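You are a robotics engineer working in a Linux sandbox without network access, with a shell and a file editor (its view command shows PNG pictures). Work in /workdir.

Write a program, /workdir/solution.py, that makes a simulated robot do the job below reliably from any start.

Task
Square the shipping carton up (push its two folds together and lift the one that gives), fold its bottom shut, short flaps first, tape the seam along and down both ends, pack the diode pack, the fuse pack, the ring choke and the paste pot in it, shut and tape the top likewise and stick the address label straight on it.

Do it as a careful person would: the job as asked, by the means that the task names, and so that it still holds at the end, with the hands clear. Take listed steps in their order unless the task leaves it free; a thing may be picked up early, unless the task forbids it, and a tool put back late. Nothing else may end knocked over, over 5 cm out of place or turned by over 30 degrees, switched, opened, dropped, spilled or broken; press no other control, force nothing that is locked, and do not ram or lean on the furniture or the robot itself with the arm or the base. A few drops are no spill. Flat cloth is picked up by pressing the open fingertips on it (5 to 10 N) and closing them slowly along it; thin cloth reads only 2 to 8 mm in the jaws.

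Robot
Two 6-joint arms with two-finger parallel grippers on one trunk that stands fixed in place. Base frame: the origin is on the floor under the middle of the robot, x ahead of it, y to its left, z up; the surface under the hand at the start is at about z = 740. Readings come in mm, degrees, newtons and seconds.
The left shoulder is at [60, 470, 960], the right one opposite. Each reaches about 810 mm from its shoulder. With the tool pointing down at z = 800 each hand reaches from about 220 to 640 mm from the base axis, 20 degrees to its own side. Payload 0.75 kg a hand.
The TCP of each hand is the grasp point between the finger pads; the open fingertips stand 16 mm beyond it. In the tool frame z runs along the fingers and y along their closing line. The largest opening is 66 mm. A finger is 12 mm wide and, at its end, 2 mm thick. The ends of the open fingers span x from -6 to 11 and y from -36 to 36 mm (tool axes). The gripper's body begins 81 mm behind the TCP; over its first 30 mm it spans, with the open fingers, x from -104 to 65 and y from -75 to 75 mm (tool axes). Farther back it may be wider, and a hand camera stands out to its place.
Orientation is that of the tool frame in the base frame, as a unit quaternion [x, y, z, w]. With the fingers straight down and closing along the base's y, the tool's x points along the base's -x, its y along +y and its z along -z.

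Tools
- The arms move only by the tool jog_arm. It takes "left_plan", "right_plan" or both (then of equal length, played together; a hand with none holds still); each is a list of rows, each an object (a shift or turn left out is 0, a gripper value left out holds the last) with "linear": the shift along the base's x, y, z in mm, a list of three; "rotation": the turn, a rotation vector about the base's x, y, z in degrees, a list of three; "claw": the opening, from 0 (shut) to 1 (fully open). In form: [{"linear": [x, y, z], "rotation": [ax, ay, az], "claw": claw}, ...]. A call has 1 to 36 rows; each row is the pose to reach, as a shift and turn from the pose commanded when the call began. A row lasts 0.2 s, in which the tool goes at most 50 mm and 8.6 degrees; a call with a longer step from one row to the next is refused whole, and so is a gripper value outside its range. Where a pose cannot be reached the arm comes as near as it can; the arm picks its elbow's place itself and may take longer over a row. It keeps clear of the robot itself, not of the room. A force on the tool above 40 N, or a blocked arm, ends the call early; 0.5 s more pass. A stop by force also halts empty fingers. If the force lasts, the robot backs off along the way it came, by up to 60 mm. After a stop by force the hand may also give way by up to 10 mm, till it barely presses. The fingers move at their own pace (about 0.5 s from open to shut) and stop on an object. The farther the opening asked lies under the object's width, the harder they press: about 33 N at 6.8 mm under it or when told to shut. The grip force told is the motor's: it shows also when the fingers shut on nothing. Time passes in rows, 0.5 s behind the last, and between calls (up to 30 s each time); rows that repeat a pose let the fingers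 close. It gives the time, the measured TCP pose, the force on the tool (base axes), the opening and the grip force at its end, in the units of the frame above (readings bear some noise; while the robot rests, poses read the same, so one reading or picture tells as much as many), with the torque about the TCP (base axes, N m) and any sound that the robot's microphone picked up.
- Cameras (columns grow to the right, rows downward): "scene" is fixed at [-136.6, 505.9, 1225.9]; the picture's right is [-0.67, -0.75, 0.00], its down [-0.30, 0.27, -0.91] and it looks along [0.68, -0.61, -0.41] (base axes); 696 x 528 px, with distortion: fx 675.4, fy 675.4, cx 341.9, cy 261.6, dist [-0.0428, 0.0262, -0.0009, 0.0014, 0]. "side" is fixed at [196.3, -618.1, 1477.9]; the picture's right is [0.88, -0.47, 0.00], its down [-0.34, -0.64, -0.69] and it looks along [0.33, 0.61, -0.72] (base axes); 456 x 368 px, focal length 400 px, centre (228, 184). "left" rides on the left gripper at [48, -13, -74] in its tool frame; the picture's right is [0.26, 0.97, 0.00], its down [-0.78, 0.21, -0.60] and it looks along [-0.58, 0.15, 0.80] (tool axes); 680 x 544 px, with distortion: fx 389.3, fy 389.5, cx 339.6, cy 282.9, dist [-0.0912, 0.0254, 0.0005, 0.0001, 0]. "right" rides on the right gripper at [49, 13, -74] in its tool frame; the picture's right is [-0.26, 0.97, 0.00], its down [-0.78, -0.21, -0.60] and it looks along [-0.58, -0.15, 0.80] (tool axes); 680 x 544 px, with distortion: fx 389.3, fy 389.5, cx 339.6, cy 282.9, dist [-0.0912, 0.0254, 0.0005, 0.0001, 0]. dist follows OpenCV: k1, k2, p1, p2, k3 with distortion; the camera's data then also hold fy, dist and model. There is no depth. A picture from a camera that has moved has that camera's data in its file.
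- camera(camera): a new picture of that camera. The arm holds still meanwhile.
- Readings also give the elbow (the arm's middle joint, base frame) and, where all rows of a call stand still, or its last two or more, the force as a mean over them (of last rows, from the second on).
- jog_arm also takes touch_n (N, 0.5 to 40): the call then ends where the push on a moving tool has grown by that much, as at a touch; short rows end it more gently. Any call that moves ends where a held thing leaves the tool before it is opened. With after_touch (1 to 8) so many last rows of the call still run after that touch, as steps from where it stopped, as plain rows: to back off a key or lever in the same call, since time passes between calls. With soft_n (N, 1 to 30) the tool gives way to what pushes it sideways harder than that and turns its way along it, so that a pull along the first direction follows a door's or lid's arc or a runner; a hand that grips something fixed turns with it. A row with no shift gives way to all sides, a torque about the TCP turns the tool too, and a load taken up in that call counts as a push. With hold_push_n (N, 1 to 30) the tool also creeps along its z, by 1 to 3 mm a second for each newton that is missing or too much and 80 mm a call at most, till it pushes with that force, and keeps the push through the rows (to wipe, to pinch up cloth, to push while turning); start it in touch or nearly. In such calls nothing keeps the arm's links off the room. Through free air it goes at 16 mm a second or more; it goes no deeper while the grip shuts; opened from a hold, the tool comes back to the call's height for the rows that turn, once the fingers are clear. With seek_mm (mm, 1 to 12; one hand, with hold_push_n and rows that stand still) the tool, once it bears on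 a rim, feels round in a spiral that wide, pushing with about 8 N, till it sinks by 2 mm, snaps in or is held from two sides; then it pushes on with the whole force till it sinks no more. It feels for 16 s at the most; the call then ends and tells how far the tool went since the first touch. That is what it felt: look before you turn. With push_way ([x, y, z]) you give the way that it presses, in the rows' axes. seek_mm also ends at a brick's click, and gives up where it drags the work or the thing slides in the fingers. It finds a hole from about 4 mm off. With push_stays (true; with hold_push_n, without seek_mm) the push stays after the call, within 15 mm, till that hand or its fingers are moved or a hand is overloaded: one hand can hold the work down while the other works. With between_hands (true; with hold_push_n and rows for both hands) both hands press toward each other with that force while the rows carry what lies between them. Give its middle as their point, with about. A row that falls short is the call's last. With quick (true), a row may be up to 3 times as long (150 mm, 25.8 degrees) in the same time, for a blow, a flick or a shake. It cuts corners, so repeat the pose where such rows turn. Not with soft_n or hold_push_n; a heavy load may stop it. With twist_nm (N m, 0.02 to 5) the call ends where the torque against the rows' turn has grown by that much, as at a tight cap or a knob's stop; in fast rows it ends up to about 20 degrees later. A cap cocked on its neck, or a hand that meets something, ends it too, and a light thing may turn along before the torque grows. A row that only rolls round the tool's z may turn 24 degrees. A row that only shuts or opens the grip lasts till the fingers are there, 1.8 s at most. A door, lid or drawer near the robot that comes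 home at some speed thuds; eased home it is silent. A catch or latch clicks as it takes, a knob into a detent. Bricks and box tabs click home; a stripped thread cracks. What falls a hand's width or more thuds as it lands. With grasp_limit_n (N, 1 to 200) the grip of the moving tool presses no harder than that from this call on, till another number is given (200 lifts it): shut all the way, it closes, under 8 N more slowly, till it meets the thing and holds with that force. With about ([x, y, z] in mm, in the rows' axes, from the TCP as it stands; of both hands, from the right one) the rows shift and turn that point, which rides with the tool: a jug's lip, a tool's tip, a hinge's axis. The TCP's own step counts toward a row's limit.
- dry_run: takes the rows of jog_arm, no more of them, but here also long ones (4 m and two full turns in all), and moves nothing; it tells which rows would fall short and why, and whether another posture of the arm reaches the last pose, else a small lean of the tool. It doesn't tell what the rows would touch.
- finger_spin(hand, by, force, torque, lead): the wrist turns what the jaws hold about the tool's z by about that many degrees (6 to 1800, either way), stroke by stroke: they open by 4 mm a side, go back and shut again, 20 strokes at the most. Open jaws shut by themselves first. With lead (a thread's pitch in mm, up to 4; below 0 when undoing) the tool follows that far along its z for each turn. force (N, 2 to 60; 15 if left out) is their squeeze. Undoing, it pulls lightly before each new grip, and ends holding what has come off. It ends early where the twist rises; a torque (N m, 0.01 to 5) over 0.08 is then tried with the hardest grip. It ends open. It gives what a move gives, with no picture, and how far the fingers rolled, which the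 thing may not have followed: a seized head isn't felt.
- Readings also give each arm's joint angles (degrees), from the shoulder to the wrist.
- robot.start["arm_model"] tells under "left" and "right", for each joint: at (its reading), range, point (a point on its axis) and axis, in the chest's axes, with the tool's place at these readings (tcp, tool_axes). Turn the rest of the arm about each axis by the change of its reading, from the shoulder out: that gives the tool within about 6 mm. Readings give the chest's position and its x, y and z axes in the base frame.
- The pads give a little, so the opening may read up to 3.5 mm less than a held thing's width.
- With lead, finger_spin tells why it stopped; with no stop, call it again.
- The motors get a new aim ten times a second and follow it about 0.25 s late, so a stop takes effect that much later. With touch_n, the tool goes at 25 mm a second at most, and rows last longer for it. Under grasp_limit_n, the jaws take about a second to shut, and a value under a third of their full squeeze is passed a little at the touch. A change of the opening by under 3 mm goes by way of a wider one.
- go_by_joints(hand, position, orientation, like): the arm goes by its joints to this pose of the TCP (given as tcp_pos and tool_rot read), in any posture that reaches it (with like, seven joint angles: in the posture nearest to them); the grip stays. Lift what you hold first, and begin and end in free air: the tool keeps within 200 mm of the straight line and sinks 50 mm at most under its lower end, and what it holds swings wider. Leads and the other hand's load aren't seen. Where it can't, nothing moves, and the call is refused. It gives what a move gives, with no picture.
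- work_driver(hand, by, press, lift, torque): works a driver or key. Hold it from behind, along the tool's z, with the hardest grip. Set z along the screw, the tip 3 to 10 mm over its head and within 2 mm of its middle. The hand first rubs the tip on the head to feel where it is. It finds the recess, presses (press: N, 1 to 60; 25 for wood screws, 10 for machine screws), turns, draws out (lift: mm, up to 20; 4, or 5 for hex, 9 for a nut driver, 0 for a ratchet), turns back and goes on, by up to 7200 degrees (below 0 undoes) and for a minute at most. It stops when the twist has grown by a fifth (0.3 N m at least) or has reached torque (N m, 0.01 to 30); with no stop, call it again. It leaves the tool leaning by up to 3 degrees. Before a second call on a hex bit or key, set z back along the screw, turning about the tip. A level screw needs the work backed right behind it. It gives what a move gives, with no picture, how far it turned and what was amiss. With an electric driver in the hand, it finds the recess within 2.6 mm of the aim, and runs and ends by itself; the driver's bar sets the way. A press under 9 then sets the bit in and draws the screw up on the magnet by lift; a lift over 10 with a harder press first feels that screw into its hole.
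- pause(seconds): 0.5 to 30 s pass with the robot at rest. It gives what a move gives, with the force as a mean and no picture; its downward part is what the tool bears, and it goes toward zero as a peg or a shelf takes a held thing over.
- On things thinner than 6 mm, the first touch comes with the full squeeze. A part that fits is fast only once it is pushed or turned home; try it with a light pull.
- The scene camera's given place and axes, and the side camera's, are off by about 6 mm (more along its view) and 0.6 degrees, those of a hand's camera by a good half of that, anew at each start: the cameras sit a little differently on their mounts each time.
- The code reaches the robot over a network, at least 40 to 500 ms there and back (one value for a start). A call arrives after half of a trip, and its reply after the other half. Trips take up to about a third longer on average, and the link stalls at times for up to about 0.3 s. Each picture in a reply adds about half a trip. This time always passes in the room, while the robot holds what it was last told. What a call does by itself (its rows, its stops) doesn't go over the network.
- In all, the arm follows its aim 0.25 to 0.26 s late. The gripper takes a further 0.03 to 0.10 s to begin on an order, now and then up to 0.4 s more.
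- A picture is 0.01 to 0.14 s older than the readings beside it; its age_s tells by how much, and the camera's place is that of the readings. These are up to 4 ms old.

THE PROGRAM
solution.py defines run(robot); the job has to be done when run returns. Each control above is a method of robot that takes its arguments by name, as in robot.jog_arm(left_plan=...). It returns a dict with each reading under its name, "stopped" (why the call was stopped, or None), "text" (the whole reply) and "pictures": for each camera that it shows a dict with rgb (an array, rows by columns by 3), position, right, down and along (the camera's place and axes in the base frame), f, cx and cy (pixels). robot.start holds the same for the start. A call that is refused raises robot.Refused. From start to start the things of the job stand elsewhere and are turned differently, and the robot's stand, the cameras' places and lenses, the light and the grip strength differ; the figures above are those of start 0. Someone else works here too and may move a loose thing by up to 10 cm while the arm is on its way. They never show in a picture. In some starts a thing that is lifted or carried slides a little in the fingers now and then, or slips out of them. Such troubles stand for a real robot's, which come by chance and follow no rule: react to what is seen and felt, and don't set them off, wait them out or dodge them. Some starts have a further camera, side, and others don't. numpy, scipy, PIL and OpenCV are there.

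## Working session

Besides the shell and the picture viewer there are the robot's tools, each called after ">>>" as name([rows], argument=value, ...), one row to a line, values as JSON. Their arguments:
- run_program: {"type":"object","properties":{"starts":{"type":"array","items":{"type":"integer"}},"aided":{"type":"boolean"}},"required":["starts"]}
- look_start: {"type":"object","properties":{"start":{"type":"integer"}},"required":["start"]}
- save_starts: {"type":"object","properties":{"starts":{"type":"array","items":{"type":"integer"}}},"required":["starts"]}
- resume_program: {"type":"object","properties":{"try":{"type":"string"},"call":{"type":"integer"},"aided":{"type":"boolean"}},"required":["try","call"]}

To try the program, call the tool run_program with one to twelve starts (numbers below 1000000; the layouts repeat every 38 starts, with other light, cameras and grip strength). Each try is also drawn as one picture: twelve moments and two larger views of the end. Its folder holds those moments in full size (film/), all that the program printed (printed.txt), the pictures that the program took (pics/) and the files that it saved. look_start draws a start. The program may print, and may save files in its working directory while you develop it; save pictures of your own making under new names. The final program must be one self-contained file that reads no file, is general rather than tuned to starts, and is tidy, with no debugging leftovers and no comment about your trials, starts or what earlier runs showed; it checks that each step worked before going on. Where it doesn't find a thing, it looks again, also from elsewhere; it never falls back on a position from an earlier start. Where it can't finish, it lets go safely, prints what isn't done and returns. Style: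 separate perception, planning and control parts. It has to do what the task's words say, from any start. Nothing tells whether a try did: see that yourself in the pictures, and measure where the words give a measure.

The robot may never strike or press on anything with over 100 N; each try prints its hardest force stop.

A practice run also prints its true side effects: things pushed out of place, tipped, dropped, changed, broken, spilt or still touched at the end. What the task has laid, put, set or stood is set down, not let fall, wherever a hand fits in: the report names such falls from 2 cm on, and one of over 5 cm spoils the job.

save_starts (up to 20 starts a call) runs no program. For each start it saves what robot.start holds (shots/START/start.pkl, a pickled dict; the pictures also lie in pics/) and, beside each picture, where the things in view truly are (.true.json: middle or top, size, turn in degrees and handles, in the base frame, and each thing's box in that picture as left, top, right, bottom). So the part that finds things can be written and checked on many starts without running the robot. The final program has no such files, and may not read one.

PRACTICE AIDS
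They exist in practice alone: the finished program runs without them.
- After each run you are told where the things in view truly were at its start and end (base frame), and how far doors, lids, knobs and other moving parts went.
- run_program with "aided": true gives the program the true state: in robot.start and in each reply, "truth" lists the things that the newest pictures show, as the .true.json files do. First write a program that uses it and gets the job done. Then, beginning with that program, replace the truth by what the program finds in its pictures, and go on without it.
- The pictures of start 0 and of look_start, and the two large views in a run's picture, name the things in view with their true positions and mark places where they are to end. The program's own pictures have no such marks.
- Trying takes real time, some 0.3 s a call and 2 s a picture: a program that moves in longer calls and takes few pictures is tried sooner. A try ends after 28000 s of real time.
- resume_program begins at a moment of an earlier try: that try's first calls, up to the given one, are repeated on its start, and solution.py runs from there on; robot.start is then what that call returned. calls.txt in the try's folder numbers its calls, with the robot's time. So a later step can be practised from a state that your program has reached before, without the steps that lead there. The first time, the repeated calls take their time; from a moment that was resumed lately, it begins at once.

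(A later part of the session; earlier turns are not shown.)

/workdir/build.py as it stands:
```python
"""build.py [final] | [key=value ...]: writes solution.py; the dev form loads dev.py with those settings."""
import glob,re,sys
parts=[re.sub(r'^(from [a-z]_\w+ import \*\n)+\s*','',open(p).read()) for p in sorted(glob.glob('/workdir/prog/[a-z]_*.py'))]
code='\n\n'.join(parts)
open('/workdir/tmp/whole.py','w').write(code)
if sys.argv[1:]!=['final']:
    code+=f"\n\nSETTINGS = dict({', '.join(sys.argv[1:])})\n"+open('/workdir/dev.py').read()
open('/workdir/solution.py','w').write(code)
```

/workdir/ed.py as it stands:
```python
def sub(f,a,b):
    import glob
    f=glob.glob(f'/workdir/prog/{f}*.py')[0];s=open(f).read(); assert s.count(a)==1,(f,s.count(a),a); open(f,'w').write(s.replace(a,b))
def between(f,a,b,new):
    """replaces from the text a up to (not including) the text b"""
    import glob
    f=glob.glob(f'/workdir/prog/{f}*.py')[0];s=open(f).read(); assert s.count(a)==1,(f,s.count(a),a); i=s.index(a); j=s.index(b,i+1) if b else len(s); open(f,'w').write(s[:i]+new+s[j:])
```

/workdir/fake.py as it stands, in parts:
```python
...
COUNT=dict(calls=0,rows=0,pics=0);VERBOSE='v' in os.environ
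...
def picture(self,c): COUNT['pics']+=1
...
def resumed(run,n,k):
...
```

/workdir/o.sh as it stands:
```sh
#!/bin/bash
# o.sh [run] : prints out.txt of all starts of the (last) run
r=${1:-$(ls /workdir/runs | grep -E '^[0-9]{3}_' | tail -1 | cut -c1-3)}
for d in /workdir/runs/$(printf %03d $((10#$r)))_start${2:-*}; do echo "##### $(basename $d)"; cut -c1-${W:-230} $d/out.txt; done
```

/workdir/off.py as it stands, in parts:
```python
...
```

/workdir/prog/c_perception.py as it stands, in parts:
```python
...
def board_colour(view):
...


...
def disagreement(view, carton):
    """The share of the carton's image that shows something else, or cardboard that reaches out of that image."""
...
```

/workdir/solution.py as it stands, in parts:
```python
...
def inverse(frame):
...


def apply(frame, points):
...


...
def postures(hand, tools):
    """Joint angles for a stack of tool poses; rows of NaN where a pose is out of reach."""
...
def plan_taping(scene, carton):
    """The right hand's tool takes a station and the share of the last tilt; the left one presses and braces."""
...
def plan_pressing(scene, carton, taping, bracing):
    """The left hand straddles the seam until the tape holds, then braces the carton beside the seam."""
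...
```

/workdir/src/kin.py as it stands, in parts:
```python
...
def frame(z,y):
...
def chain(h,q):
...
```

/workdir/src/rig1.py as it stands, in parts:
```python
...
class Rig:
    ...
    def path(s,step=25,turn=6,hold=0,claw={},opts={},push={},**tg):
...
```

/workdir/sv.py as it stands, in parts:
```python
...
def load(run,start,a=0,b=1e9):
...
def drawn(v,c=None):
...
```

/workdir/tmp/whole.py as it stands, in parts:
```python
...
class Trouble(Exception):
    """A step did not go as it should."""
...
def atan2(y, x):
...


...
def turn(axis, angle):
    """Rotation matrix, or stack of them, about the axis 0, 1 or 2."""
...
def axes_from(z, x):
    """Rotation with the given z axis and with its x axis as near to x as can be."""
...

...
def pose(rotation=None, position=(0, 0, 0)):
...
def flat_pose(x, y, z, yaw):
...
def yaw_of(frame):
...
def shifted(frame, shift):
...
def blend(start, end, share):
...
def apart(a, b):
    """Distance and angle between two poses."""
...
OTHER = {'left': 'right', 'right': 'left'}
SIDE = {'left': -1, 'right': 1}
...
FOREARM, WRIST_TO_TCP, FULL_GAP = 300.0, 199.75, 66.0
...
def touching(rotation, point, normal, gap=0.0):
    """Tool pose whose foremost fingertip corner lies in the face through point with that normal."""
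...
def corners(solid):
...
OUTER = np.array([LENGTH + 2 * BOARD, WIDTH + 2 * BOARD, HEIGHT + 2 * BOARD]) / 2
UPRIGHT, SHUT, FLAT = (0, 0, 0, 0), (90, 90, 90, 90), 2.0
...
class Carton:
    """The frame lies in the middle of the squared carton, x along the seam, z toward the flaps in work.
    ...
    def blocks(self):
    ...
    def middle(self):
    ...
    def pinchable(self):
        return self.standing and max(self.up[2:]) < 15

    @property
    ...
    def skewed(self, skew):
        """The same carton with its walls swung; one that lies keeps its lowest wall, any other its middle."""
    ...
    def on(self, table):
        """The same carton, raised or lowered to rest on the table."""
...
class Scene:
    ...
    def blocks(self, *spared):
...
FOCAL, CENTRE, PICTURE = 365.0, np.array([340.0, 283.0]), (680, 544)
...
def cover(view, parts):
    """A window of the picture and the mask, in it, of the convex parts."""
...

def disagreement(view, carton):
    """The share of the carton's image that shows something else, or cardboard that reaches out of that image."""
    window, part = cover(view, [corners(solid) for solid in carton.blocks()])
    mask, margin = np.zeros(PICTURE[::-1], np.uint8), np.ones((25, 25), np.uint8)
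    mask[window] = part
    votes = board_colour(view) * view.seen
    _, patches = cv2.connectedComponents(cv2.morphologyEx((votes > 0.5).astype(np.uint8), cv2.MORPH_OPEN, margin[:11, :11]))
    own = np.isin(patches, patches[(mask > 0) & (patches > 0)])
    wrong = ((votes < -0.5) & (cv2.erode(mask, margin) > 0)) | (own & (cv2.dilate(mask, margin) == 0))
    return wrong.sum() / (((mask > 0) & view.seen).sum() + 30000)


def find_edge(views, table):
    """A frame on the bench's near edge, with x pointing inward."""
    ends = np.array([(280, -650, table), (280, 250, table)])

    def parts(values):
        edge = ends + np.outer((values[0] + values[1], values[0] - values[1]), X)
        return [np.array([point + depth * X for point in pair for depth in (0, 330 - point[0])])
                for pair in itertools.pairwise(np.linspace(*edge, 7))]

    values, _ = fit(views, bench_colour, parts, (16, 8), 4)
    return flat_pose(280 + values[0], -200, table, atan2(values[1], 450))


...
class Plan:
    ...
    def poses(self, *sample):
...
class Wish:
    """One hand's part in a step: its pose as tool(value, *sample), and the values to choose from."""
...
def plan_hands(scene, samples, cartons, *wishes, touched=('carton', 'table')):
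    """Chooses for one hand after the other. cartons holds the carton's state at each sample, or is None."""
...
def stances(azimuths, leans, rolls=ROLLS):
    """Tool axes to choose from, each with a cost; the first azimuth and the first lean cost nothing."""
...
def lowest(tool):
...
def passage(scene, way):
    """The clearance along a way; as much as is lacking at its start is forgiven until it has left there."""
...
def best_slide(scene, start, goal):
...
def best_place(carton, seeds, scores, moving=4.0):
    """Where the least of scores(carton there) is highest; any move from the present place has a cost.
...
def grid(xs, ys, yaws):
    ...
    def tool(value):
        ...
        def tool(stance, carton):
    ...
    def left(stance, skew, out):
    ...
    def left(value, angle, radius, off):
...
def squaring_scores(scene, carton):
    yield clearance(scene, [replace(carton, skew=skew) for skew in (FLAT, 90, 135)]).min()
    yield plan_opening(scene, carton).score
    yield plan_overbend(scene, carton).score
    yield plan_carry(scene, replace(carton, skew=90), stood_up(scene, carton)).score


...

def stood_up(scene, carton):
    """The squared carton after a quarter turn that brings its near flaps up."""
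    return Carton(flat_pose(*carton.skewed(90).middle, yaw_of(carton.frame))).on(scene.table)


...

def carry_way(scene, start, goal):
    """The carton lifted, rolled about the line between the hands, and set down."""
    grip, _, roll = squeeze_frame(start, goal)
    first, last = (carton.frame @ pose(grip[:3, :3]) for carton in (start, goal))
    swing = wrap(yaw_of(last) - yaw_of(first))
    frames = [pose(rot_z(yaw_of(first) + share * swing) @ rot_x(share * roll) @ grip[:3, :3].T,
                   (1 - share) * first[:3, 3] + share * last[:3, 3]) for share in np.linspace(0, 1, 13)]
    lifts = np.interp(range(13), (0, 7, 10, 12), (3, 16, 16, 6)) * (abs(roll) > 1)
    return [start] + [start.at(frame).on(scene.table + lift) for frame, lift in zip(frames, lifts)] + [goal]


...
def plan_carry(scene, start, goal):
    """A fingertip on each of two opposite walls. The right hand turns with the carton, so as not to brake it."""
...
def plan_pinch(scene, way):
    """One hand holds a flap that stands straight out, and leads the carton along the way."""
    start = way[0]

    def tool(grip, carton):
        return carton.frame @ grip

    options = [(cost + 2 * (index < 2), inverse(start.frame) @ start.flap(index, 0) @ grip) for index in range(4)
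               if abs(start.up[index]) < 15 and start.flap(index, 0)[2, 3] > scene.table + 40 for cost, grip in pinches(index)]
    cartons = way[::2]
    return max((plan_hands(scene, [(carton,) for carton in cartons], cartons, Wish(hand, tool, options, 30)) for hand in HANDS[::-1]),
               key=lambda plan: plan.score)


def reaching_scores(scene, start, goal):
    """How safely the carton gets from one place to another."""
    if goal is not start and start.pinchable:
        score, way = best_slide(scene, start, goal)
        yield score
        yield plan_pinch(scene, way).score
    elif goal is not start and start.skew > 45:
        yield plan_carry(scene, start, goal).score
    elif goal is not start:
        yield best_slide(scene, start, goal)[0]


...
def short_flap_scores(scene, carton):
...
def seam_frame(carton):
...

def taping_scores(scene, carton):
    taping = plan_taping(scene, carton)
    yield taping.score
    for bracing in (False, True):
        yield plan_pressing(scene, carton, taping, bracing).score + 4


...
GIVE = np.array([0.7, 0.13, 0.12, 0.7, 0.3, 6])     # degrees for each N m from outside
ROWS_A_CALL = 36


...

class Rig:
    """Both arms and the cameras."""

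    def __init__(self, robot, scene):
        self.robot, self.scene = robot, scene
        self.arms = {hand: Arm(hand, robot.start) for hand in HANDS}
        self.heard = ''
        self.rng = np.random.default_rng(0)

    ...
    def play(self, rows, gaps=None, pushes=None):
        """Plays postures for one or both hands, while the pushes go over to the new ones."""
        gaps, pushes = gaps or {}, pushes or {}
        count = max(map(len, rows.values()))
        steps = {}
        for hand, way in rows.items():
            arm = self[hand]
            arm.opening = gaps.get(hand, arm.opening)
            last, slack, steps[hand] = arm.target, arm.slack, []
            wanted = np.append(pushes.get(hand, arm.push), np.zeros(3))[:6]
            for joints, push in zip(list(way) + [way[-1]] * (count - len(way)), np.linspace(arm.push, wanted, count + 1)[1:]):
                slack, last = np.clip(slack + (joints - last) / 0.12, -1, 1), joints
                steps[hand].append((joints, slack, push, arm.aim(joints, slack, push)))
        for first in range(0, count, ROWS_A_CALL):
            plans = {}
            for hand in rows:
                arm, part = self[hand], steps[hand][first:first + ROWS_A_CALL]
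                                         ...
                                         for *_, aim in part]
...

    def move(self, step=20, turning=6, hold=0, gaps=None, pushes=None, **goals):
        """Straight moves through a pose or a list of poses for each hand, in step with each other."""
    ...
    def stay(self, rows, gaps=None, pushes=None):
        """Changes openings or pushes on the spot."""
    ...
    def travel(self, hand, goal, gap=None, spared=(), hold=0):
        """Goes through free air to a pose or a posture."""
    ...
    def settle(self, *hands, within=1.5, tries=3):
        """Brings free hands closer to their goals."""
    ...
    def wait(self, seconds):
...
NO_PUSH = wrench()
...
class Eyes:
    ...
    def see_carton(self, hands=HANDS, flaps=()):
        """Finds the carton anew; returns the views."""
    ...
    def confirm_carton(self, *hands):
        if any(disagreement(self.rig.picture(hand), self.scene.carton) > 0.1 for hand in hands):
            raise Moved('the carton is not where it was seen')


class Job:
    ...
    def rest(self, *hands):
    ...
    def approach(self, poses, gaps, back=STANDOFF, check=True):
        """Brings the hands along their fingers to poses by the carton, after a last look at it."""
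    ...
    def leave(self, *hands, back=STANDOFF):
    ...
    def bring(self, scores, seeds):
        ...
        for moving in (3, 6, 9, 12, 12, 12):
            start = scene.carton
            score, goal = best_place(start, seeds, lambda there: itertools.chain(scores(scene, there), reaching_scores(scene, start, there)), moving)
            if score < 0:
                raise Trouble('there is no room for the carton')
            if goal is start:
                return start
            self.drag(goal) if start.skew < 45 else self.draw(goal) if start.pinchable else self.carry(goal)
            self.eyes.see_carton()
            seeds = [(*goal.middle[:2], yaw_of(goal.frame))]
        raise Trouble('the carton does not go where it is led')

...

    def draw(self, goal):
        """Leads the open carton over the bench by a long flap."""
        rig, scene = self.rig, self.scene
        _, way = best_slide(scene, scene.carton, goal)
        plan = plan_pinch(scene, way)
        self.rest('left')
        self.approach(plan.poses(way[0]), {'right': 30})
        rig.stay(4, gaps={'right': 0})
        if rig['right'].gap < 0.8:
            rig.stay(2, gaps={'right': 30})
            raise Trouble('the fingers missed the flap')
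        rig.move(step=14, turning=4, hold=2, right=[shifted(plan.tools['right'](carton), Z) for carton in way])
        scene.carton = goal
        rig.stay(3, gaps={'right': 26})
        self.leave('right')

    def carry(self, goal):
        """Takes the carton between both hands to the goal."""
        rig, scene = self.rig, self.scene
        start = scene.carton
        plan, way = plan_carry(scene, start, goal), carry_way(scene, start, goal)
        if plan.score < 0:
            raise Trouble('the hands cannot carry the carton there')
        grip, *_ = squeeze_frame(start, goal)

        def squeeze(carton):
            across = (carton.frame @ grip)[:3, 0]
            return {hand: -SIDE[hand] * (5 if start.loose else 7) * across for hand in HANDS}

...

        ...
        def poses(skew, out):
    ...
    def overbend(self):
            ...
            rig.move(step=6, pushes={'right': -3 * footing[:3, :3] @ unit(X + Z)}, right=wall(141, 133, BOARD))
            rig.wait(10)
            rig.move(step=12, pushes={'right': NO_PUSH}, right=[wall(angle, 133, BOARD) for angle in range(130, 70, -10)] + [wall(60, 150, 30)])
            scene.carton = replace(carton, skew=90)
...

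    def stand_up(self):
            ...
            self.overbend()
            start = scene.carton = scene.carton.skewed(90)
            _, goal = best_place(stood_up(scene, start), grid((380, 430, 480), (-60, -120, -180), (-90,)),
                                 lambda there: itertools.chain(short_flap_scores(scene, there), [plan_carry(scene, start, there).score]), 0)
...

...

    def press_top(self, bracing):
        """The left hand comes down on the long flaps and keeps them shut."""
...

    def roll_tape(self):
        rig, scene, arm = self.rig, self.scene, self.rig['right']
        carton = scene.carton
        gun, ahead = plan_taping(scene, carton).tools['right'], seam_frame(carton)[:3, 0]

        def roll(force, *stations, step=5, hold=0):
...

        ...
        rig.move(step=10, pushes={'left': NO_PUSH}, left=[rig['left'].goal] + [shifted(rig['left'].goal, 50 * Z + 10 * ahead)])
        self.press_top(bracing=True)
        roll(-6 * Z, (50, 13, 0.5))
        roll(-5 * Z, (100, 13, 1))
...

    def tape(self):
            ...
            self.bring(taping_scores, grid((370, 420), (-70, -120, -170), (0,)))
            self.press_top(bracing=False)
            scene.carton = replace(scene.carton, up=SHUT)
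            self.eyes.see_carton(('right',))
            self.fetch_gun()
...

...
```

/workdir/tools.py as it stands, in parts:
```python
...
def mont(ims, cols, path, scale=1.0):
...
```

```bash
cd /workdir && python - <<'E'
from ed import *
sub('d_s',"    yield plan_carry(scene, replace(carton, skew=90), stood_up(scene, carton)).score\n",
"""    square = replace(carton, skew=90)
    yield max(plan_pinch(scene, carry_way(scene, square, stood_up(scene, square, x))).score for x in (390, 440))
""")
between('d_s',"def stood_up(","def carry_way",'''def stood_up(scene, carton, x):
    """The squared carton, that far ahead, after a quarter turn that brings its near flaps up."""
    return Carton(flat_pose(x, *carton.middle[1:], yaw_of(carton.frame)), carton.skew).on(scene.table)


def squeeze_frame(start, goal):
    """In the carton's frame: the middle between the fingertips, x toward the right hand's wall and z up.

    For a quarter turn it lies low on the side that is to rise, so that the carton's own weight turns it.
    Also returns half the width there and the angle of that turn.
    """
    rotation = start.frame[:3, :3]
    axis = int(abs(rotation[1, 1]) > 0.6 * abs(rotation[1, 0]) and abs(rotation[2, 1]) < 0.5)
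    up, rising = rotation[2].round(), goal.frame[2, :3].round()
    axes = axes_from(up, -np.sign(rotation[1, axis]) * np.eye(3)[axis])
    roll = atan2(rising @ axes[:, 1], rising @ up)
    return pose(axes, (rising * (84, 0, 62) - up * (48, 0, 62)) * (abs(roll) > 1)), OUTER[axis], roll


''')
sub('d_s',"    cartons = way[::2]\n    return max((plan_hands(scene, [(carton,) for carton in cartons], cartons, Wish","    return max((plan_hands(scene, [(carton,) for carton in way], way, Wish")
sub('d_s',"""    if goal is not start and start.pinchable:
        score, way = best_slide(scene, start, goal)
""","""    if goal is not start and start.pinchable:
        score, way = best_way(scene, start, goal)
""")
sub('d_s',"def reaching_scores",'''def best_way(scene, start, goal):
    """The clearance on a way to the goal, and that way: over the bench, or with a quarter turn."""
    if start.standing == goal.standing:
        return best_slide(scene, start, goal)
    way = carry_way(scene, start, goal)
    return passage(scene, way[1::2]), way


def reaching_scores''')
sub('b_',"        return self.standing and max(self.up[2:]) < 15\n","        return self.skew > 45 and self.frame[2, 2] > -0.5 and max(self.up[2:]) < 15\n")
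between('f_',"    def draw(self, goal):","    def carry(self, goal):",'''    def draw(self, goal):
        """Leads the open carton by one of its flaps."""
        rig, scene = self.rig, self.scene
        start = scene.carton
        _, way = best_way(scene, start, goal)
        plan = plan_pinch(scene, way)
        if plan.score < 0:
            raise Trouble('no hand can lead the carton there')
        (hand, tool), = plan.tools.items()
        self.rest(OTHER[hand])
        self.approach(plan.poses(start), {hand: 30})
        rig.stay(4, gaps={hand: 0})
        if rig[hand].gap < 0.8:
            rig.stay(2, gaps={hand: 30})
            raise Trouble('the fingers missed the flap')
        self.eyes.other_states = (start, goal)
        rig.move(step=14, turning=4, **{hand: [shifted(tool(carton), 2 * Z) for carton in way]})
        rig.move(hold=2, **{hand: tool(goal)})
        scene.carton = goal
        rig.stay(3, gaps={hand: 26})
        self.leave(hand)

''')
sub('f_',"-SIDE[hand] * (5 if start.loose else 7) * across","-SIDE[hand] * 7 * across")
between('f_',"            start = scene.carton = scene.carton.skewed(90)\n","            self.eyes.see_carton()\n        if not scene.carton.standing",'''            start = scene.carton
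            _, goal = best_place(stood_up(scene, start, 430), grid((380, 430, 480), (-60, -120, -180), (-90, -70)),
                                 lambda there: itertools.chain(short_flap_scores(scene, there), reaching_scores(scene, start, there)), 0)
            self.draw(goal)
''')
sub('f_',"            rig.wait(10)\n            rig.move(step=12, pushes={'right': NO_PUSH}, right=[wall(angle","            rig.wait(16)\n            rig.move(step=12, pushes={'right': NO_PUSH}, right=[wall(angle")
E
python fake.py 0 27; python build.py "resume=(52,4)" tries=2
```

```text
0 ok [0:0s] [1:0s] drag(476,-150,-90) [2:12s] [3:2s] draw(392,-156,-90) [4:22s] [5:1s] draw(408,-158,0) [6:4s] [7:3s] carry(408,-158,0) carry(408,-158,180) [8:14s] draw(412,-244,0) [9:4s] [10:2s] [11:2s] [12:2s] draw(406,-168,-50) [13:10s] draw(420,-170,0) [14:6s] [15:2s] carry(418,-130,-25) [16:17s] {'calls': 443, 'rows': 4446, 'pics': 101} 105s
27 ok [0:0s] [1:0s] drag(400,-198,-110) [2:11s] [3:10s] draw(416,-144,-90) [4:19s] [5:1s] draw(408,-158,-0) [6:5s] [7:3s] carry(408,-158,-0) carry(408,-158,180) [8:15s] draw(460,-184,0) [9:4s] [10:3s] [11:2s] [12:2s] draw(456,-132,-60) [13:10s] draw(420,-170,0) [14:6s] [15:2s] carry(416,-130,-25) [16:16s] {'calls': 442, 'rows': 4607, 'pics': 101} 108s
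```

>>> resume_program(try="052_start0", call=116, aided=true)

```text
start 0: the program ran to its end; ended at 571 s after 105 calls; force stops 0; side effects: parcel back bottom is still touched; parcel front bottom is still touched; picture: runs/054_start0/film.png
truly, at the start (base frame, mm): shipping carton middle [476.0, -103.0, 742.0], turned -80.0 degrees; diode pack middle [593.0, 246.0, 759.0], turned -83.0 degrees; shipping carton inside top [437.0, -110.0, 813.0], turned -80.0 degrees; fuse pack middle [604.0, 150.0, 760.0], turned -83.0 degrees; ring choke middle [517.0, 240.0, 756.0], turned -83.0 degrees; paste pot middle [528.0, 146.0, 760.0], turned -83.0 degrees; address label middle [344.0, 214.0, 815.0], turned -93.0 degrees; label feeder middle [370.0, 213.0, 777.0], turned -93.0 degrees; shipping carton left bottom flap middle [395.0, -87.0, 748.0], turned to 0.0 degrees (shut 90.0, open 0.0); shipping carton front bottom flap middle [396.0, -117.0, 742.0], turned to 0.0 degrees (shut 90.0, open 0.0); shipping carton left wall middle [471.0, -74.0, 748.0], turned to 2.0 degrees (shut 90.0, open 0.0); shipping carton back bottom flap middle [419.0, -255.0, 751.0], turned to 0.0 degrees (shut 90.0, open 0.0); goods tray middle [560.0, 200.0, 746.0], turned -83.0 degrees; shipping carton left top flap middle [548.0, -61.0, 748.0], turned to 0.0 degrees (shut 90.0, open 0.0); shipping carton right bottom flap middle [428.0, -284.0, 744.0], turned to -0.0 degrees (shut 90.0, open 0.0); shipping carton back wall middle [499.0, -241.0, 751.0], turned to 178.0 degrees (shut 90.0, open 0.0)
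truly, at the end (base frame, mm): shipping carton middle [404.0, -252.0, 856.0], turned -1.0 degrees; diode pack middle [593.0, 246.0, 759.0], turned -83.0 degrees; shipping carton inside top [405.0, -180.0, 896.0], turned -1.0 degrees; fuse pack middle [604.0, 150.0, 760.0], turned -83.0 degrees; ring choke middle [517.0, 240.0, 756.0], turned -83.0 degrees; paste pot middle [528.0, 146.0, 760.0], turned -83.0 degrees; address label middle [344.0, 214.0, 815.0], turned -93.0 degrees; shipping carton left bottom flap middle [342.0, -181.0, 898.0], turned to 89.0 degrees (shut 90.0, open 0.0); shipping carton back bottom flap middle [412.0, -140.0, 919.0], turned to 61.7 degrees (shut 90.0, open 0.0); shipping carton front bottom flap middle [404.0, -219.0, 916.0], turned to 66.1 degrees (shut 90.0, open 0.0); shipping carton left wall middle [306.0, -178.0, 856.0], turned to 87.3 degrees (shut 90.0, open 0.0); shipping carton back wall middle [413.0, -108.0, 856.0], turned to 92.7 degrees (shut 90.0, open 0.0); shipping carton right bottom flap middle [474.0, -180.0, 899.0], turned to 88.9 degrees (shut 90.0, open 0.0); shipping carton left top flap middle [306.0, -178.0, 779.0], turned to 0.0 degrees (shut 90.0, open 0.0); shipping carton right wall middle [510.0, -182.0, 856.0], turned to 87.3 degrees (shut 90.0, open 0.0); shipping carton back top flap middle [413.0, -106.0, 775.0], turned to -4.2 degrees (shut 90.0, open 0.0)
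truly, parts that move: shipping carton left bottom flap turns from 90 (shut) to 0 (open) degrees: 0 at the start, 0 to 115.3 on the way, 89 at the end; shipping carton front bottom flap turns from 90 (shut) to 0 (open) degrees: 0 at the start, -0.6 to 90.4 on the way, 66.1 at the end; shipping carton left wall turns from 90 (shut) to 0 (open) degrees: 2 at the start, 2 to 91.7 on the way, 87.3 at the end; shipping carton back bottom flap turns from 90 (shut) to 0 (open) degrees: 0 at the start, -0.8 to 90.4 on the way, 61.7 at the end; shipping carton left top flap turns from 90 (shut) to 0 (open) degrees: 0 at the start, 0 to 0 on the way, 0 at the end; shipping carton right bottom flap turns from 90 (shut) to 0 (open) degrees: -0 at the start, -0 to 126 on the way, 88.9 at the end; shipping carton back wall turns from 90 (shut) to 0 (open) degrees: 178 at the start, 88.3 to 178 on the way, 92.7 at the end; shipping carton right wall turns from 90 (shut) to 0 (open) degrees: 91.7 at the start, 87.1 to 91.7 on the way, 87.3 at the end
```

```bash
cd /workdir && ./o.sh
```

```text
##### 054_start0
== 4 standing the carton up call 116 t298 real 0
116   draw [ 380. -156.] -90
132   see mine[ 308 -159  856]y-90 sk92 up[0 0 0 0] -> mine[ 311 -156  856]y-90 sk88 up[0 0 0 0] | true lw=89 c[ 307 -162  856]y-91t90
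== 5 folding the short bottom flaps call 132 t0 real 103
the carton is not where it was seen
141   see mine[ 311 -156  856]y-90 sk88 up[0 0 0 0] -> mine[ 312 -156  856]y-90 sk89 up[ 0  0  1 -2] | true lw=89 c[ 307 -162  856]y-91t90
the carton is not where it was seen
150   see mine[ 312 -156  856]y-90 sk89 up[ 0  0  1 -2] -> mine[ 312 -156  856]y-90 sk89 up[ 0  0  1 -2] | true lw=89 c[ 307 -162  856]y-91t90
166   see mine[ 312 -157  856]y-90 sk90 up[73 73  0  0] -> mine[ 314 -154  856]y-91 sk90 up[57 72  0  0] | true lbf=68 lw=88 rbf=75 c[ 309 -158  856]y-91t90
== 6 folding the long bottom flaps call 166 t0 real 298
166   draw [ 408. -158.] 0
180   see mine[ 408 -230  856]y-0 sk90 up[73 73  0  0] -> mine[ 406 -231  856]y-1 sk90 up[73 73  0  0] | true lbf=68 lw=87 rbf=75 c[ 399 -238  856]y-1t90
213   see mine[ 406 -231  856]y-1 sk90 up[88 88 52 52] -> mine[ 409 -232  856]y-3 sk90 up[88 88 51 61] | true bbf=53 btf=2 fbf=53 lbf=89 lw=87 rbf=89 c[ 403 -239  856]y-2t90
== 7 taping the bottom call 213 t0 real 509
the long flaps do not lie flat
row 1 steps farther than a row can; nothing moved
220 FAILED ("Trouble(Refused('row 1 steps farther than a row can; nothing moved'))", ['attempt'])
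== end call 220 t571 real 534 cpu 35
```

```bash
cd /workdir && cut -c1-260 runs/054_start0/trace.txt | tail -9; python - <<'E'
from sv import *
V=[v for v in load(54,0) if 'confirm' in v.tag]
for v in V: print(v.n,v.hand if hasattr(v,'hand') else '',round(disagreement(v,v.scene.carton),3))
ims=[]
for v in V[1:4]:
    ims.append(drawn(v))
for v in V[1:4]:
    ims.append(np.dstack([((board_colour(v)*v.seen+1)*127).clip(0,255).astype(np.uint8)]*3))
mont(ims,3,'tmp/a.png',.5)
E
sed -n 1,75p prog/c_perception.py
```

```text
210 t554 fold_long_flaps>see>see_carton>look>travel |l [321  20 1106] e[-1 -1 -2] F[3 -4 -3] g66 bbf=53 fbf=53 lbf=89 lw=87 rbf=89 c[ 403 -239  856]y-2t90
212 t558 fold_long_flaps>see>see_carton>look>travel |r [272 -285 1117] e[3 -1 5] F[2 1 -4] g66 bbf=53 btf=2 fbf=53 lbf=89 lw=87 rbf=89 c[ 403 -239  856]y-2t90
214 t562 tape>press_top>travel |l [360 -160 977] e[0 -1 -2] F[-6 15 -1] g66 bbf=53 btf=2 fbf=53 lbf=89 lw=87 rbf=89 c[ 403 -239  856]y-2t90
216 t564 tape>press_top>settle |l [360 -160 976] e[0 -1 -3] F[ 3 -12 -2] g66 bbf=53 btf=2 fbf=53 lbf=89 lw=87 rbf=89 c[ 403 -239  856]y-2t90
217 t565 tape>press_top>settle |l [361 -157 974] e[1 1 -5] F[10 -22  1] g66 bbf=53 btf=2 fbf=53 lbf=89 lw=87 rbf=89 c[ 403 -239  856]y-2t90
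218 t566 tape>press_top>settle |l [360 -157 979] e[0 1 0] F[1 -3 -6] g66 bbf=53 btf=2 fbf=53 lbf=89 lw=87 rbf=89 c[ 403 -239  856]y-2t90
219 t570 tape>press_top>move |l [358 -161 928] e[-2 -2 19] F[0 -7 24] g66 bbf=62 btf=-4 fbf=66 lbf=89 lw=87 rbf=89 c[ 404 -252  856]y-1t90
220 t571 recover>withdraw>stay |r [271 -286 1123] e[0 0 4] F[-2 -1 -5] g66 bbf=62 btf=-4 fbf=66 lbf=89 lw=87 rbf=89 c[ 404 -252  856]y-1t90
220 t571 recover>withdraw>stay |l [358 -161 928] e[0 0 0] F[-1 -1 24] g66 bbf=62 btf=-4 fbf=66 lbf=89 lw=87 rbf=89 c[ 404 -252  856]y-1t90
119 right 0.014
135 left 0.13
144 left 0.134
169 right 0.075
183 left 0.002
215 left 0.001
from b_models import *


# ======================================================================================
# Perception: the hand cameras' pictures, their calibration, and models fitted to colours
# ======================================================================================

FOCAL, CENTRE, PICTURE = 365.0, np.array([340.0, 283.0]), (680, 544)


class View:
    """A hand camera's picture, freed of distortion, with the pixels that the arms may hide."""

    def __init__(self, hand, picture, readings, frame, arms):
        self.hand, self.readings, self.frame = hand, readings, frame
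        lens = np.array([[picture['f'], 0, picture['cx']], [0, picture.get('fy', picture['f']), picture['cy']], [0, 0, 1]])
        ideal = np.array([[FOCAL, 0, CENTRE[0]], [0, FOCAL, CENTRE[1]], [0, 0, 1]])
        maps = cv2.initUndistortRectifyMap(lens, np.array(picture.get('dist', np.zeros(5)), float), None, ideal, PICTURE, cv2.CV_32FC1)
        self.rgb = cv2.remap(picture['rgb'], *maps, cv2.INTER_LINEAR, borderMode=cv2.BORDER_REPLICATE)
        hidden = 1 - cv2.remap(np.ones(picture['rgb'].shape[:2], np.uint8), *maps, cv2.INTER_NEAREST)
        local = apply(inverse(frame), arms[:, :3])
        for centre, radius in zip(local, arms[:, 3]):
            if centre[2] > radius + 25 and np.abs(centre[:2]).max() < 2 * centre[2]:
                pixel = CENTRE + FOCAL * centre[:2] / centre[2]
                size = FOCAL * (radius + 6) * np.linalg.norm(centre) / centre[2] ** 2
                cv2.circle(hidden, tuple(pixel.astype(int)), int(size), 2, -1)
        dark = cv2.dilate((cv2.blur(self.rgb, (3, 3)).max(-1) < 75).astype(np.uint8), np.ones((5, 5), np.uint8))
        self.seen = (hidden == 0) | ((hidden == 2) & (dark == 0))
        red, green, blue = cv2.split(np.log(cv2.GaussianBlur(self.rgb, (0, 0), 0.7).astype(np.float32) + 4))
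        self.tints, self.light = np.dstack([red - green, blue - green]), green

    def balance(self, table_tint):
        """From here on colours and brightness are told against the bench mat's."""
        self.tints -= table_tint
        mat = self.seen & (self.like((0, 0), 0.08) > 0.5)
        self.light -= np.percentile(self.light[mat], 60) if mat.sum() > 2000 else 5.0
        return self

    def like(self, tint, radius):
        """For each pixel, from 0 to 1, whether it has that tint."""
        distance = np.hypot(self.tints[..., 0] - tint[0], self.tints[..., 1] - tint[1])
        return np.clip(0.5 + 2 * (1 - distance / radius), 0, 1)

    def above(self, light):
        return np.clip(0.5 + (self.light - light) / 0.2, 0, 1)

    def project(self, points):
        local = (np.asarray(points, float) - self.frame[:3, 3]) @ self.frame[:3, :3]
        return CENTRE + FOCAL * local[..., :2] / np.maximum(local[..., 2:], 20)

    def rays(self, pixels):
        flat = (np.asarray(pixels, float) - CENTRE) / FOCAL
        rays = np.concatenate([flat, np.ones(flat.shape[:-1] + (1,))], -1) @ self.frame[:3, :3].T
        return rays / np.linalg.norm(rays, axis=-1, keepdims=True)


def find_tracks(views):
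    """Spots that several pictures show. For each sighting: the spot's number, the view's, and the pixel."""
    sift, matcher = cv2.SIFT_create(1200, contrastThreshold=0.025, enable_precise_upscale=True), cv2.BFMatcher()
    pixels, looks = [], []
    for view in views:
        mask = cv2.erode(view.seen.astype(np.uint8), np.ones((15, 15), np.uint8))
        spots, described = sift.detectAndCompute(cv2.cvtColor(view.rgb, cv2.COLOR_RGB2GRAY), mask)
        pixels.append(np.array([spot.pt for spot in spots]).reshape(-1, 2))
        looks.append(np.sqrt(described / described.sum(1, keepdims=True)) if len(spots) > 10 else None)
    starts = np.cumsum([0] + [len(found) for found in pixels])
    pairs = []
    for a, b in itertools.combinations([k for k, look in enumerate(looks) if look is not None], 2):
        matches = np.array([(best.queryIdx, best.trainIdx) for best, second in matcher.knnMatch(looks[a], looks[b], 2)
                            if best.distance < 0.78 * second.distance], int).reshape(-1, 2)
        normal = np.cross(views[a].rays(pixels[a][matches[:, 0]]), unit(views[b].frame[:3, 3] - views[a].frame[:3, 3]))
        matches = matches[np.abs((normal * views[b].rays(pixels[b][matches[:, 1]])).sum(1)) < sin(14)]
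        if len(matches) >= 12:
            _, agree = cv2.findEssentialMat(pixels[a][matches[:, 0]], pixels[b][matches[:, 1]], FOCAL, tuple(CENTRE),
                                            cv2.USAC_ACCURATE, 0.999, 1.2)
```

View /workdir/tmp/a.png

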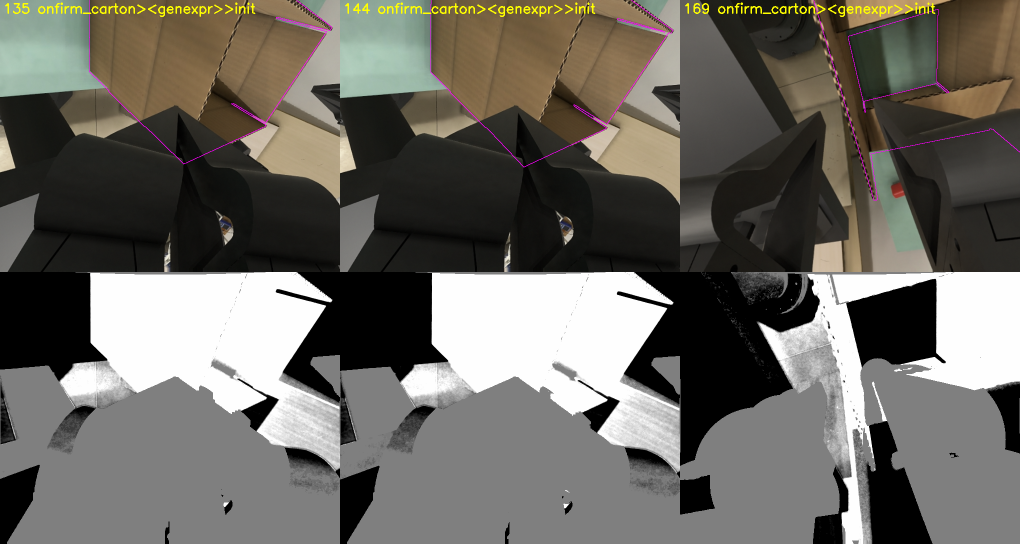

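```bash
cd /workdir && ls runs/054_start0/film/ && python - <<'E'
from tools import *
import glob,cv2
f=sorted(glob.glob('runs/054_start0/film/*'))
ims=[cv2.imread(p)[...,::-1] for p in f[-2:]]
print(f[-2:],[i.shape for i in ims])
mont([cv2.resize(i,(680,544)) for i in ims],2,'tmp/a.png',1)
E
ls runs/035_start0 runs/043_start0; grep -n -i "press" -A6 runs/035_start0/solution.py 2>/dev/null | head -60
```

```text
00_298s.png
01_319s.png
02_337s.png
03_356s.png
04_383s.png
05_410s.png
06_437s.png
07_466s.png
08_496s.png
09_525s.png
10_554s.png
11_571s.png
['runs/054_start0/film/10_554s.png', 'runs/054_start0/film/11_571s.png'] [(400, 640, 3), (400, 640, 3)]
runs/035_start0:
calls.txt
film
film.png
log.pkl
out.txt
pics
printed.txt
solution.py
states.pkl

runs/043_start0:
calls.txt
film
film.png
log.pkl
out.txt
pics
printed.txt
solution.py
states.pkl
9:    g.path(left=P(-45,1),step=6,push=dict(left=-Z*22),hold=2);g.rep('pressed');g.w['carton']=carton_boxes(B,(90,90,90,90))
10-    g.goto('right',sh(G(-135,-50,6),[0,-130,0]),br=None);g.path(right=G(-130,-50,6));g.settle('right');g.rep('ready');g.pic('side')
11-    X=S[:3,0];Wr=lambda F,t=3:np.r_[F+Z*5,np.cross((gun_at(S,0,0,t)[:3,3]-G(0,0,t)[:3,3])/1000,F)]
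12-    g.path(right=G(-116,-50,6),step=4);g.rep('touch')
13-    g.path(right=G(-116,-50,6),push=dict(right=Wr(X*4),left=-Z*22-X*3),hold=2);g.rep('4N');g.pic('side')
14-    g.path(right=G(-116,-25,6),step=5);g.rep('up')
15-    g.path(right=G(-116,0,6),step=5);g.rep('up');g.pic('side')
```

View /workdir/tmp/a.png

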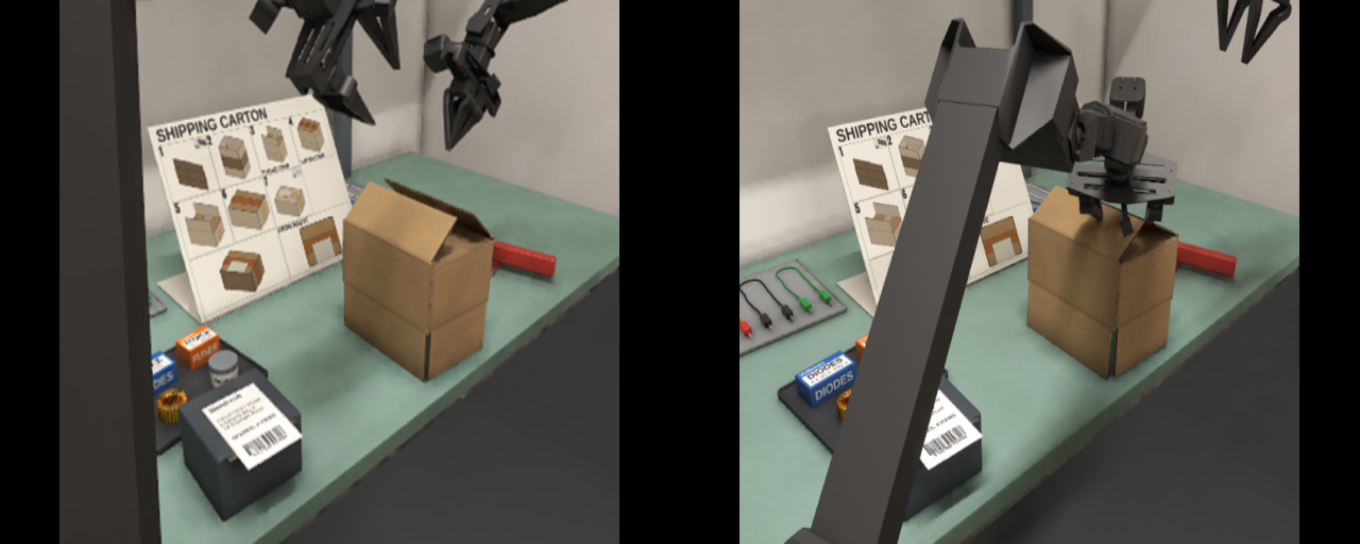

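```bash
cd /workdir && sed -n 1,9p runs/035_start0/solution.py | cut -c1-250; head -8 runs/035_start0/out.txt | cut -c1-300; cat > tmp/t1.py <<'E'
import sys; sys.path.insert(0,'/workdir')
from fake import *
job=resumed(54,0,7); sc=job.scene; c=sc.carton
p=plan_pressing(sc,c,plan_taping(sc,c),False); t=p.tools['left'](); print(p.score,(inverse(c.frame)@t).round(2), postures('left',t))
for s in (-1,1): print(apply(inverse(c.frame)@t,(3,s*35,16)))
E
python tmp/t1.py; tail -3 runs/054_start0/calls.txt | cut -c1-300
```

```text
import sys; sys.path.insert(0,'/workdir/src')
from steps import *
def job(g):
    g.watch=('c','red tape gun');B=bframe(g,(413,-100,-5));g.w['gun']=[];g.w['carton']=carton_boxes(B,(88,88,53,45));g.held['right']=gun_balls(H);g.gapc['right']=22
    S=B@pose(Rz(180),[0,0,49]);g.say(B[:3,3])
    G=lambda s,z,t:gun_at(S,s,z,t)@H
    RL=lean(135,38,0);P=lambda u,z,w=0:tip(RL,app(B,[u,w,49+z]))
    g.goto('left',P(-45,70),claw=1);g.settle('left');g.w['carton']=[]
    g.path(left=P(-45,1),step=6,push=dict(left=-Z*22),hold=2);g.rep('pressed');g.w['carton']=carton_boxes(B,(90,90,90,90))
185 [ 413.5 -100.7  858. ]
187 joints left [-0.2 -0.   0.1 -1.1  0.5  1. ] 1.8 t: 463.0
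188 settle 0 [array([1.1, 0.2])]
189 pressed | l e[-1 -1  0] F[ 1 -5 18] gap65 | r e[ 0  1 -3] F[ 1  0 -3] gap22 bbf=89.9 btf=1.3 fbf=90.3 ftf=3.4 lbf=90.0 lw=87.2 rbf=90.0 c[404.0, -192.0, 856.0]y-4.0t90 red tape gun[538.0, -498.0, 941.0]y147.0t91
192 settle 1 [array([1.3, 0.3])]
192 ready | l e[-1 -1 -1] F[ 1 -4 18] gap65 | r e[ 1  0 -1] F[-12  -3  -2] gap22 bbf=90.3 btf=1.1 fbf=90.3 lbf=90.0 lw=87.2 rbf=90.0 c[404.0, -192.0, 856.0]y-4.0t90 red tape gun[577.0, -128.0, 995.0]y-3.0t90
194 touch | l e[-1 -1  0] F[ 0 -4 17] gap65 | r e[ 4 -2 -6] F[16  4 -8] gap22 bbf=90.3 btf=1.1 fbf=90.3 lbf=90.0 lw=87.2 rbf=90.0 c[404.0, -192.0, 856.0]y-4.0t90 red tape gun[565.0, -128.0, 990.0]y-5.0t90
195 4N | l e[-1 -1 -1] F[ 1 -3 18] gap65 | r e[ 0  2 -6] F[13  4 -9] gap22 bbf=90.3 btf=1.1 fbf=90.3 lbf=90.0 lw=87.2 rbf=90.0 c[404.0, -192.0, 856.0]y-4.0t90 red tape gun[562.0, -125.0, 991.0]y-5.0t90
11.924446967498913 [[ -0.4   0.8   0.4 -57.4]
 [  0.6   0.6  -0.6   7.7]
 [ -0.7   0.   -0.7  65.9]
 [  0.    0.    0.    1. ]] [ 66.4  44.6  59.1 -12.4  31.2  16.9]
[-80.7 -20.1  52.6]
[-23.3  20.1  52.6]
218 566.1 s jog_arm
219 569.8 s jog_arm
220 571.2 s jog_arm
```

```bash
cd /workdir && python - <<'E'
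from ed import *
between('c_',"def disagreement(","def find_edge",'''def shows_bench(view, edge):
    """For each pixel whether the front part of the bench lies behind it."""
    rays = view.rays(np.dstack(np.meshgrid(*map(np.arange, PICTURE)))) @ edge[:3, :3]
    camera = apply(inverse(edge), view.frame[:3, 3])
    inward = camera[0] + camera[2] * rays[..., 0] / np.maximum(-rays[..., 2], 1e-6)
    return (inward > 5) & (inward < 430)


def disagreement(view, carton, edge):
    """The share of the carton's image that shows something else, or cardboard that reaches out of it on the bench."""
    window, part = cover(view, [corners(solid) for solid in carton.blocks()])
    mask, margin = np.zeros(PICTURE[::-1], np.uint8), np.ones((25, 25), np.uint8)
    mask[window] = part
    votes = board_colour(view) * view.seen
    _, patches = cv2.connectedComponents(cv2.morphologyEx((votes > 0.5).astype(np.uint8), cv2.MORPH_OPEN, margin[:11, :11]))
    own = np.isin(patches, patches[(mask > 0) & (patches > 0)]) & shows_bench(view, edge)
    wrong = ((votes < -0.5) & (cv2.erode(mask, margin) > 0)) | (own & (cv2.dilate(mask, margin) == 0))
    return wrong.sum() / (((mask > 0) & view.seen).sum() + 30000)


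''')
sub('f_',"disagreement(self.rig.picture(hand), self.scene.carton) > 0.1","disagreement(self.rig.picture(hand), self.scene.carton, self.scene.edge) > 0.1")
between('e_',"        for first in range(0, count, ROWS_A_CALL):","            plans = {}",'''        steps = playable(steps, {hand: self[hand].command for hand in rows})
        for first in range(0, max(map(len, steps.values())), ROWS_A_CALL):
''')
sub('e_',"ROWS_A_CALL = 36\n","ROWS_A_CALL, ROW_LIMIT = 36, (48, 8.3)\n")
sub('e_',"class Rig:",'''def playable(steps, commands):
    """The hands' steps, each ending in its aim, with more put in where an aim lies too far from the last."""
    finer, last = {hand: [] for hand in steps}, commands
    for row in zip(*steps.values()):
        aims = {hand: step[-1] for hand, step in zip(steps, row)}
        parts = int(max((np.array(apart(last[hand], aims[hand])) / ROW_LIMIT).max() for hand in steps)) + 1
        for hand, step in zip(steps, row):
            finer[hand] += [(*step[:-1], blend(last[hand], aims[hand], (k + 1) / parts)) for k in range(parts)]
        last = aims
    return finer


class Rig:''')
sub('d_s',"def taping_scores(scene, carton):\n    taping = plan_taping(scene, carton)\n    yield taping.score\n    for bracing in (False, True):\n        yield plan_pressing(scene, carton, taping, bracing).score + 4\n",
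'''def plan_shutting(scene, carton, left):
    """The right hand straddles the seam and shuts both long flaps, so that the left one can take the pose left."""
    def right(stance, height):
        return carton.frame @ touching(stance, np.array([58, 0, OUTER[2] + height]), Z)

    return plan_hands(scene, [(0,), (70,)], None, Wish('left', lambda *_: left, [(0, None)], FULL_GAP, standoff=0),
                      Wish('right', right, stances((0, 180), (0, 10, 20), (0, 180)), FULL_GAP, standoff=0))


def taping_scores(scene, carton):
    taping = plan_taping(scene, carton)
    yield taping.score
    for bracing in (True, False):
        pressing = plan_pressing(scene, carton, taping, bracing)
        yield pressing.score + 4
    yield plan_shutting(scene, carton, pressing.tools['left']()).score + 4
''')
between('f_',"    def press_top(self, bracing):","    def roll_tape(self):",'''    def press_top(self, hand, spot, gap, force):
        """A hand comes down on the long flaps and keeps them shut."""
        rig = self.rig
        rig.travel(hand, shifted(spot, 30 * Z), gap, hold=1)
        rig.move(step=6, hold=3, pushes={hand: -force * Z}, **{hand: spot})
        self.check_shut(hand)

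    def check_shut(self, hand):
        if lowest(self.rig[hand].tool) > self.scene.carton.top + 9:
            raise Trouble('the long flaps do not lie flat')

    def shut_seam(self):
        """The right hand shuts the long flaps, and the left one takes them over."""
        rig, scene, carton = self.rig, self.scene, self.scene.carton
        spot = plan_pressing(scene, carton, plan_taping(scene, carton), False).tools['left']()
        right = plan_shutting(scene, carton, spot).tools['right']
        self.rest('left')
        rig.travel('right', right(70), FULL_GAP, hold=1)
        if self.wary:
            self.eyes.confirm_carton('right')
        rig.settle('right')
        rig.move(step=6, hold=3, pushes={'right': -20 * Z}, right=right(0))
        self.check_shut('right')
        scene.carton = replace(carton, up=SHUT)
        self.press_top('left', spot, FULL_GAP, 22)
        rig.move(step=10, pushes={'right': NO_PUSH}, right=[right(0), right(70)])

''')
sub('f_',"        self.press_top(bracing=True)\n","        self.press_top('left', plan_pressing(scene, carton, taping, True).tools['left'](), 0, 15)\n")
sub('f_',"        gun, ahead = plan_taping(scene, carton).tools['right'], seam_frame(carton)[:3, 0]\n","        taping, ahead = plan_taping(scene, carton), seam_frame(carton)[:3, 0]\n        gun = taping.tools['right']\n")
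sub('f_',"            self.press_top(bracing=False)\n            scene.carton = replace(scene.carton, up=SHUT)\n","            self.shut_seam()\n")
sub('f_',"""    def press_top(self, hand, spot, gap, force):
        \"\"\"A hand comes down on the long flaps and keeps them shut.\"\"\"
        rig = self.rig
        rig.travel(hand, shifted(spot, 30 * Z), gap, hold=1)
        rig.move(step=6, hold=3, pushes={hand: -force * Z}, **{hand: spot})
        self.check_shut(hand)
""","""    def press_top(self, spot, gap, force):
        \"\"\"The left hand comes down on the long flaps and keeps them shut.\"\"\"
        self.rig.travel('left', shifted(spot, 30 * Z), gap, hold=1)
        self.rig.move(step=6, hold=3, pushes={'left': -force * Z}, left=spot)
        self.check_shut('left')
""")
sub('f_',"self.press_top('left', spot, FULL_GAP, 22)","self.press_top(spot, FULL_GAP, 22)")
sub('f_',"self.press_top('left', plan_pressing","self.press_top(plan_pressing")
E
python build.py final; cat > tmp/t1.py <<'E'
import sys; sys.path.insert(0,'/workdir')
from fake import *
job=resumed(54,0,7); sc=job.scene; c=sc.carton
print(list(taping_scores(sc,c)))
job.tape(); print(COUNT)
E
python tmp/t1.py; python - <<'E'
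from sv import *
for r,s in ((54,0),(53,0),(52,0),(52,9),(52,27)):
  print([(v.n,round(disagreement(v,v.scene.carton,v.scene.edge),3)) for v in load(r,s) if 'confirm' in v.tag])
E
python build.py "resume=(54,7)" tries=2
```

```text
[np.float64(13.283324608232647), np.float64(18.03367455862127), np.float64(15.924446967498913), np.float64(15.189150381117358)]
{'calls': 46, 'rows': 524, 'pics': 7}
[(119, np.float64(0.014)), (135, np.float64(0.0)), (144, np.float64(0.0)), (169, np.float64(0.02)), (183, np.float64(0.0)), (215, np.float64(0.001))]
[(119, np.float64(0.06)), (120, np.float64(0.006)), (138, np.float64(0.0)), (139, np.float64(0.0))]
[(55, np.float64(0.0)), (56, np.float64(0.002)), (76, np.float64(0.0)), (77, np.float64(0.0)), (100, np.float64(0.001)), (101, np.float64(0.0)), (119, np.float64(0.024)), (120, np.float64(0.0)), (145, np.float64(0.035)), (146, np.float64(0.0)), (160, np.float64(0.013)), (161, np.float64(0.001))]
[(63, np.float64(0.028)), (64, np.float64(0.022)), (89, np.float64(0.003)), (90, np.float64(0.0)), (105, np.float64(0.014)), (106, np.float64(0.001)), (130, np.float64(0.025)), (131, np.float64(0.0)), (145, np.float64(0.016)), (146, np.float64(0.0))]
[(55, np.float64(0.0)), (56, np.float64(0.017)), (76, np.float64(0.043)), (77, np.float64(0.0)), (103, np.float64(0.0)), (104, np.float64(0.0)), (119, np.float64(0.009)), (120, np.float64(0.0)), (140, np.float64(0.0)), (149, np.float64(0.0))]
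```

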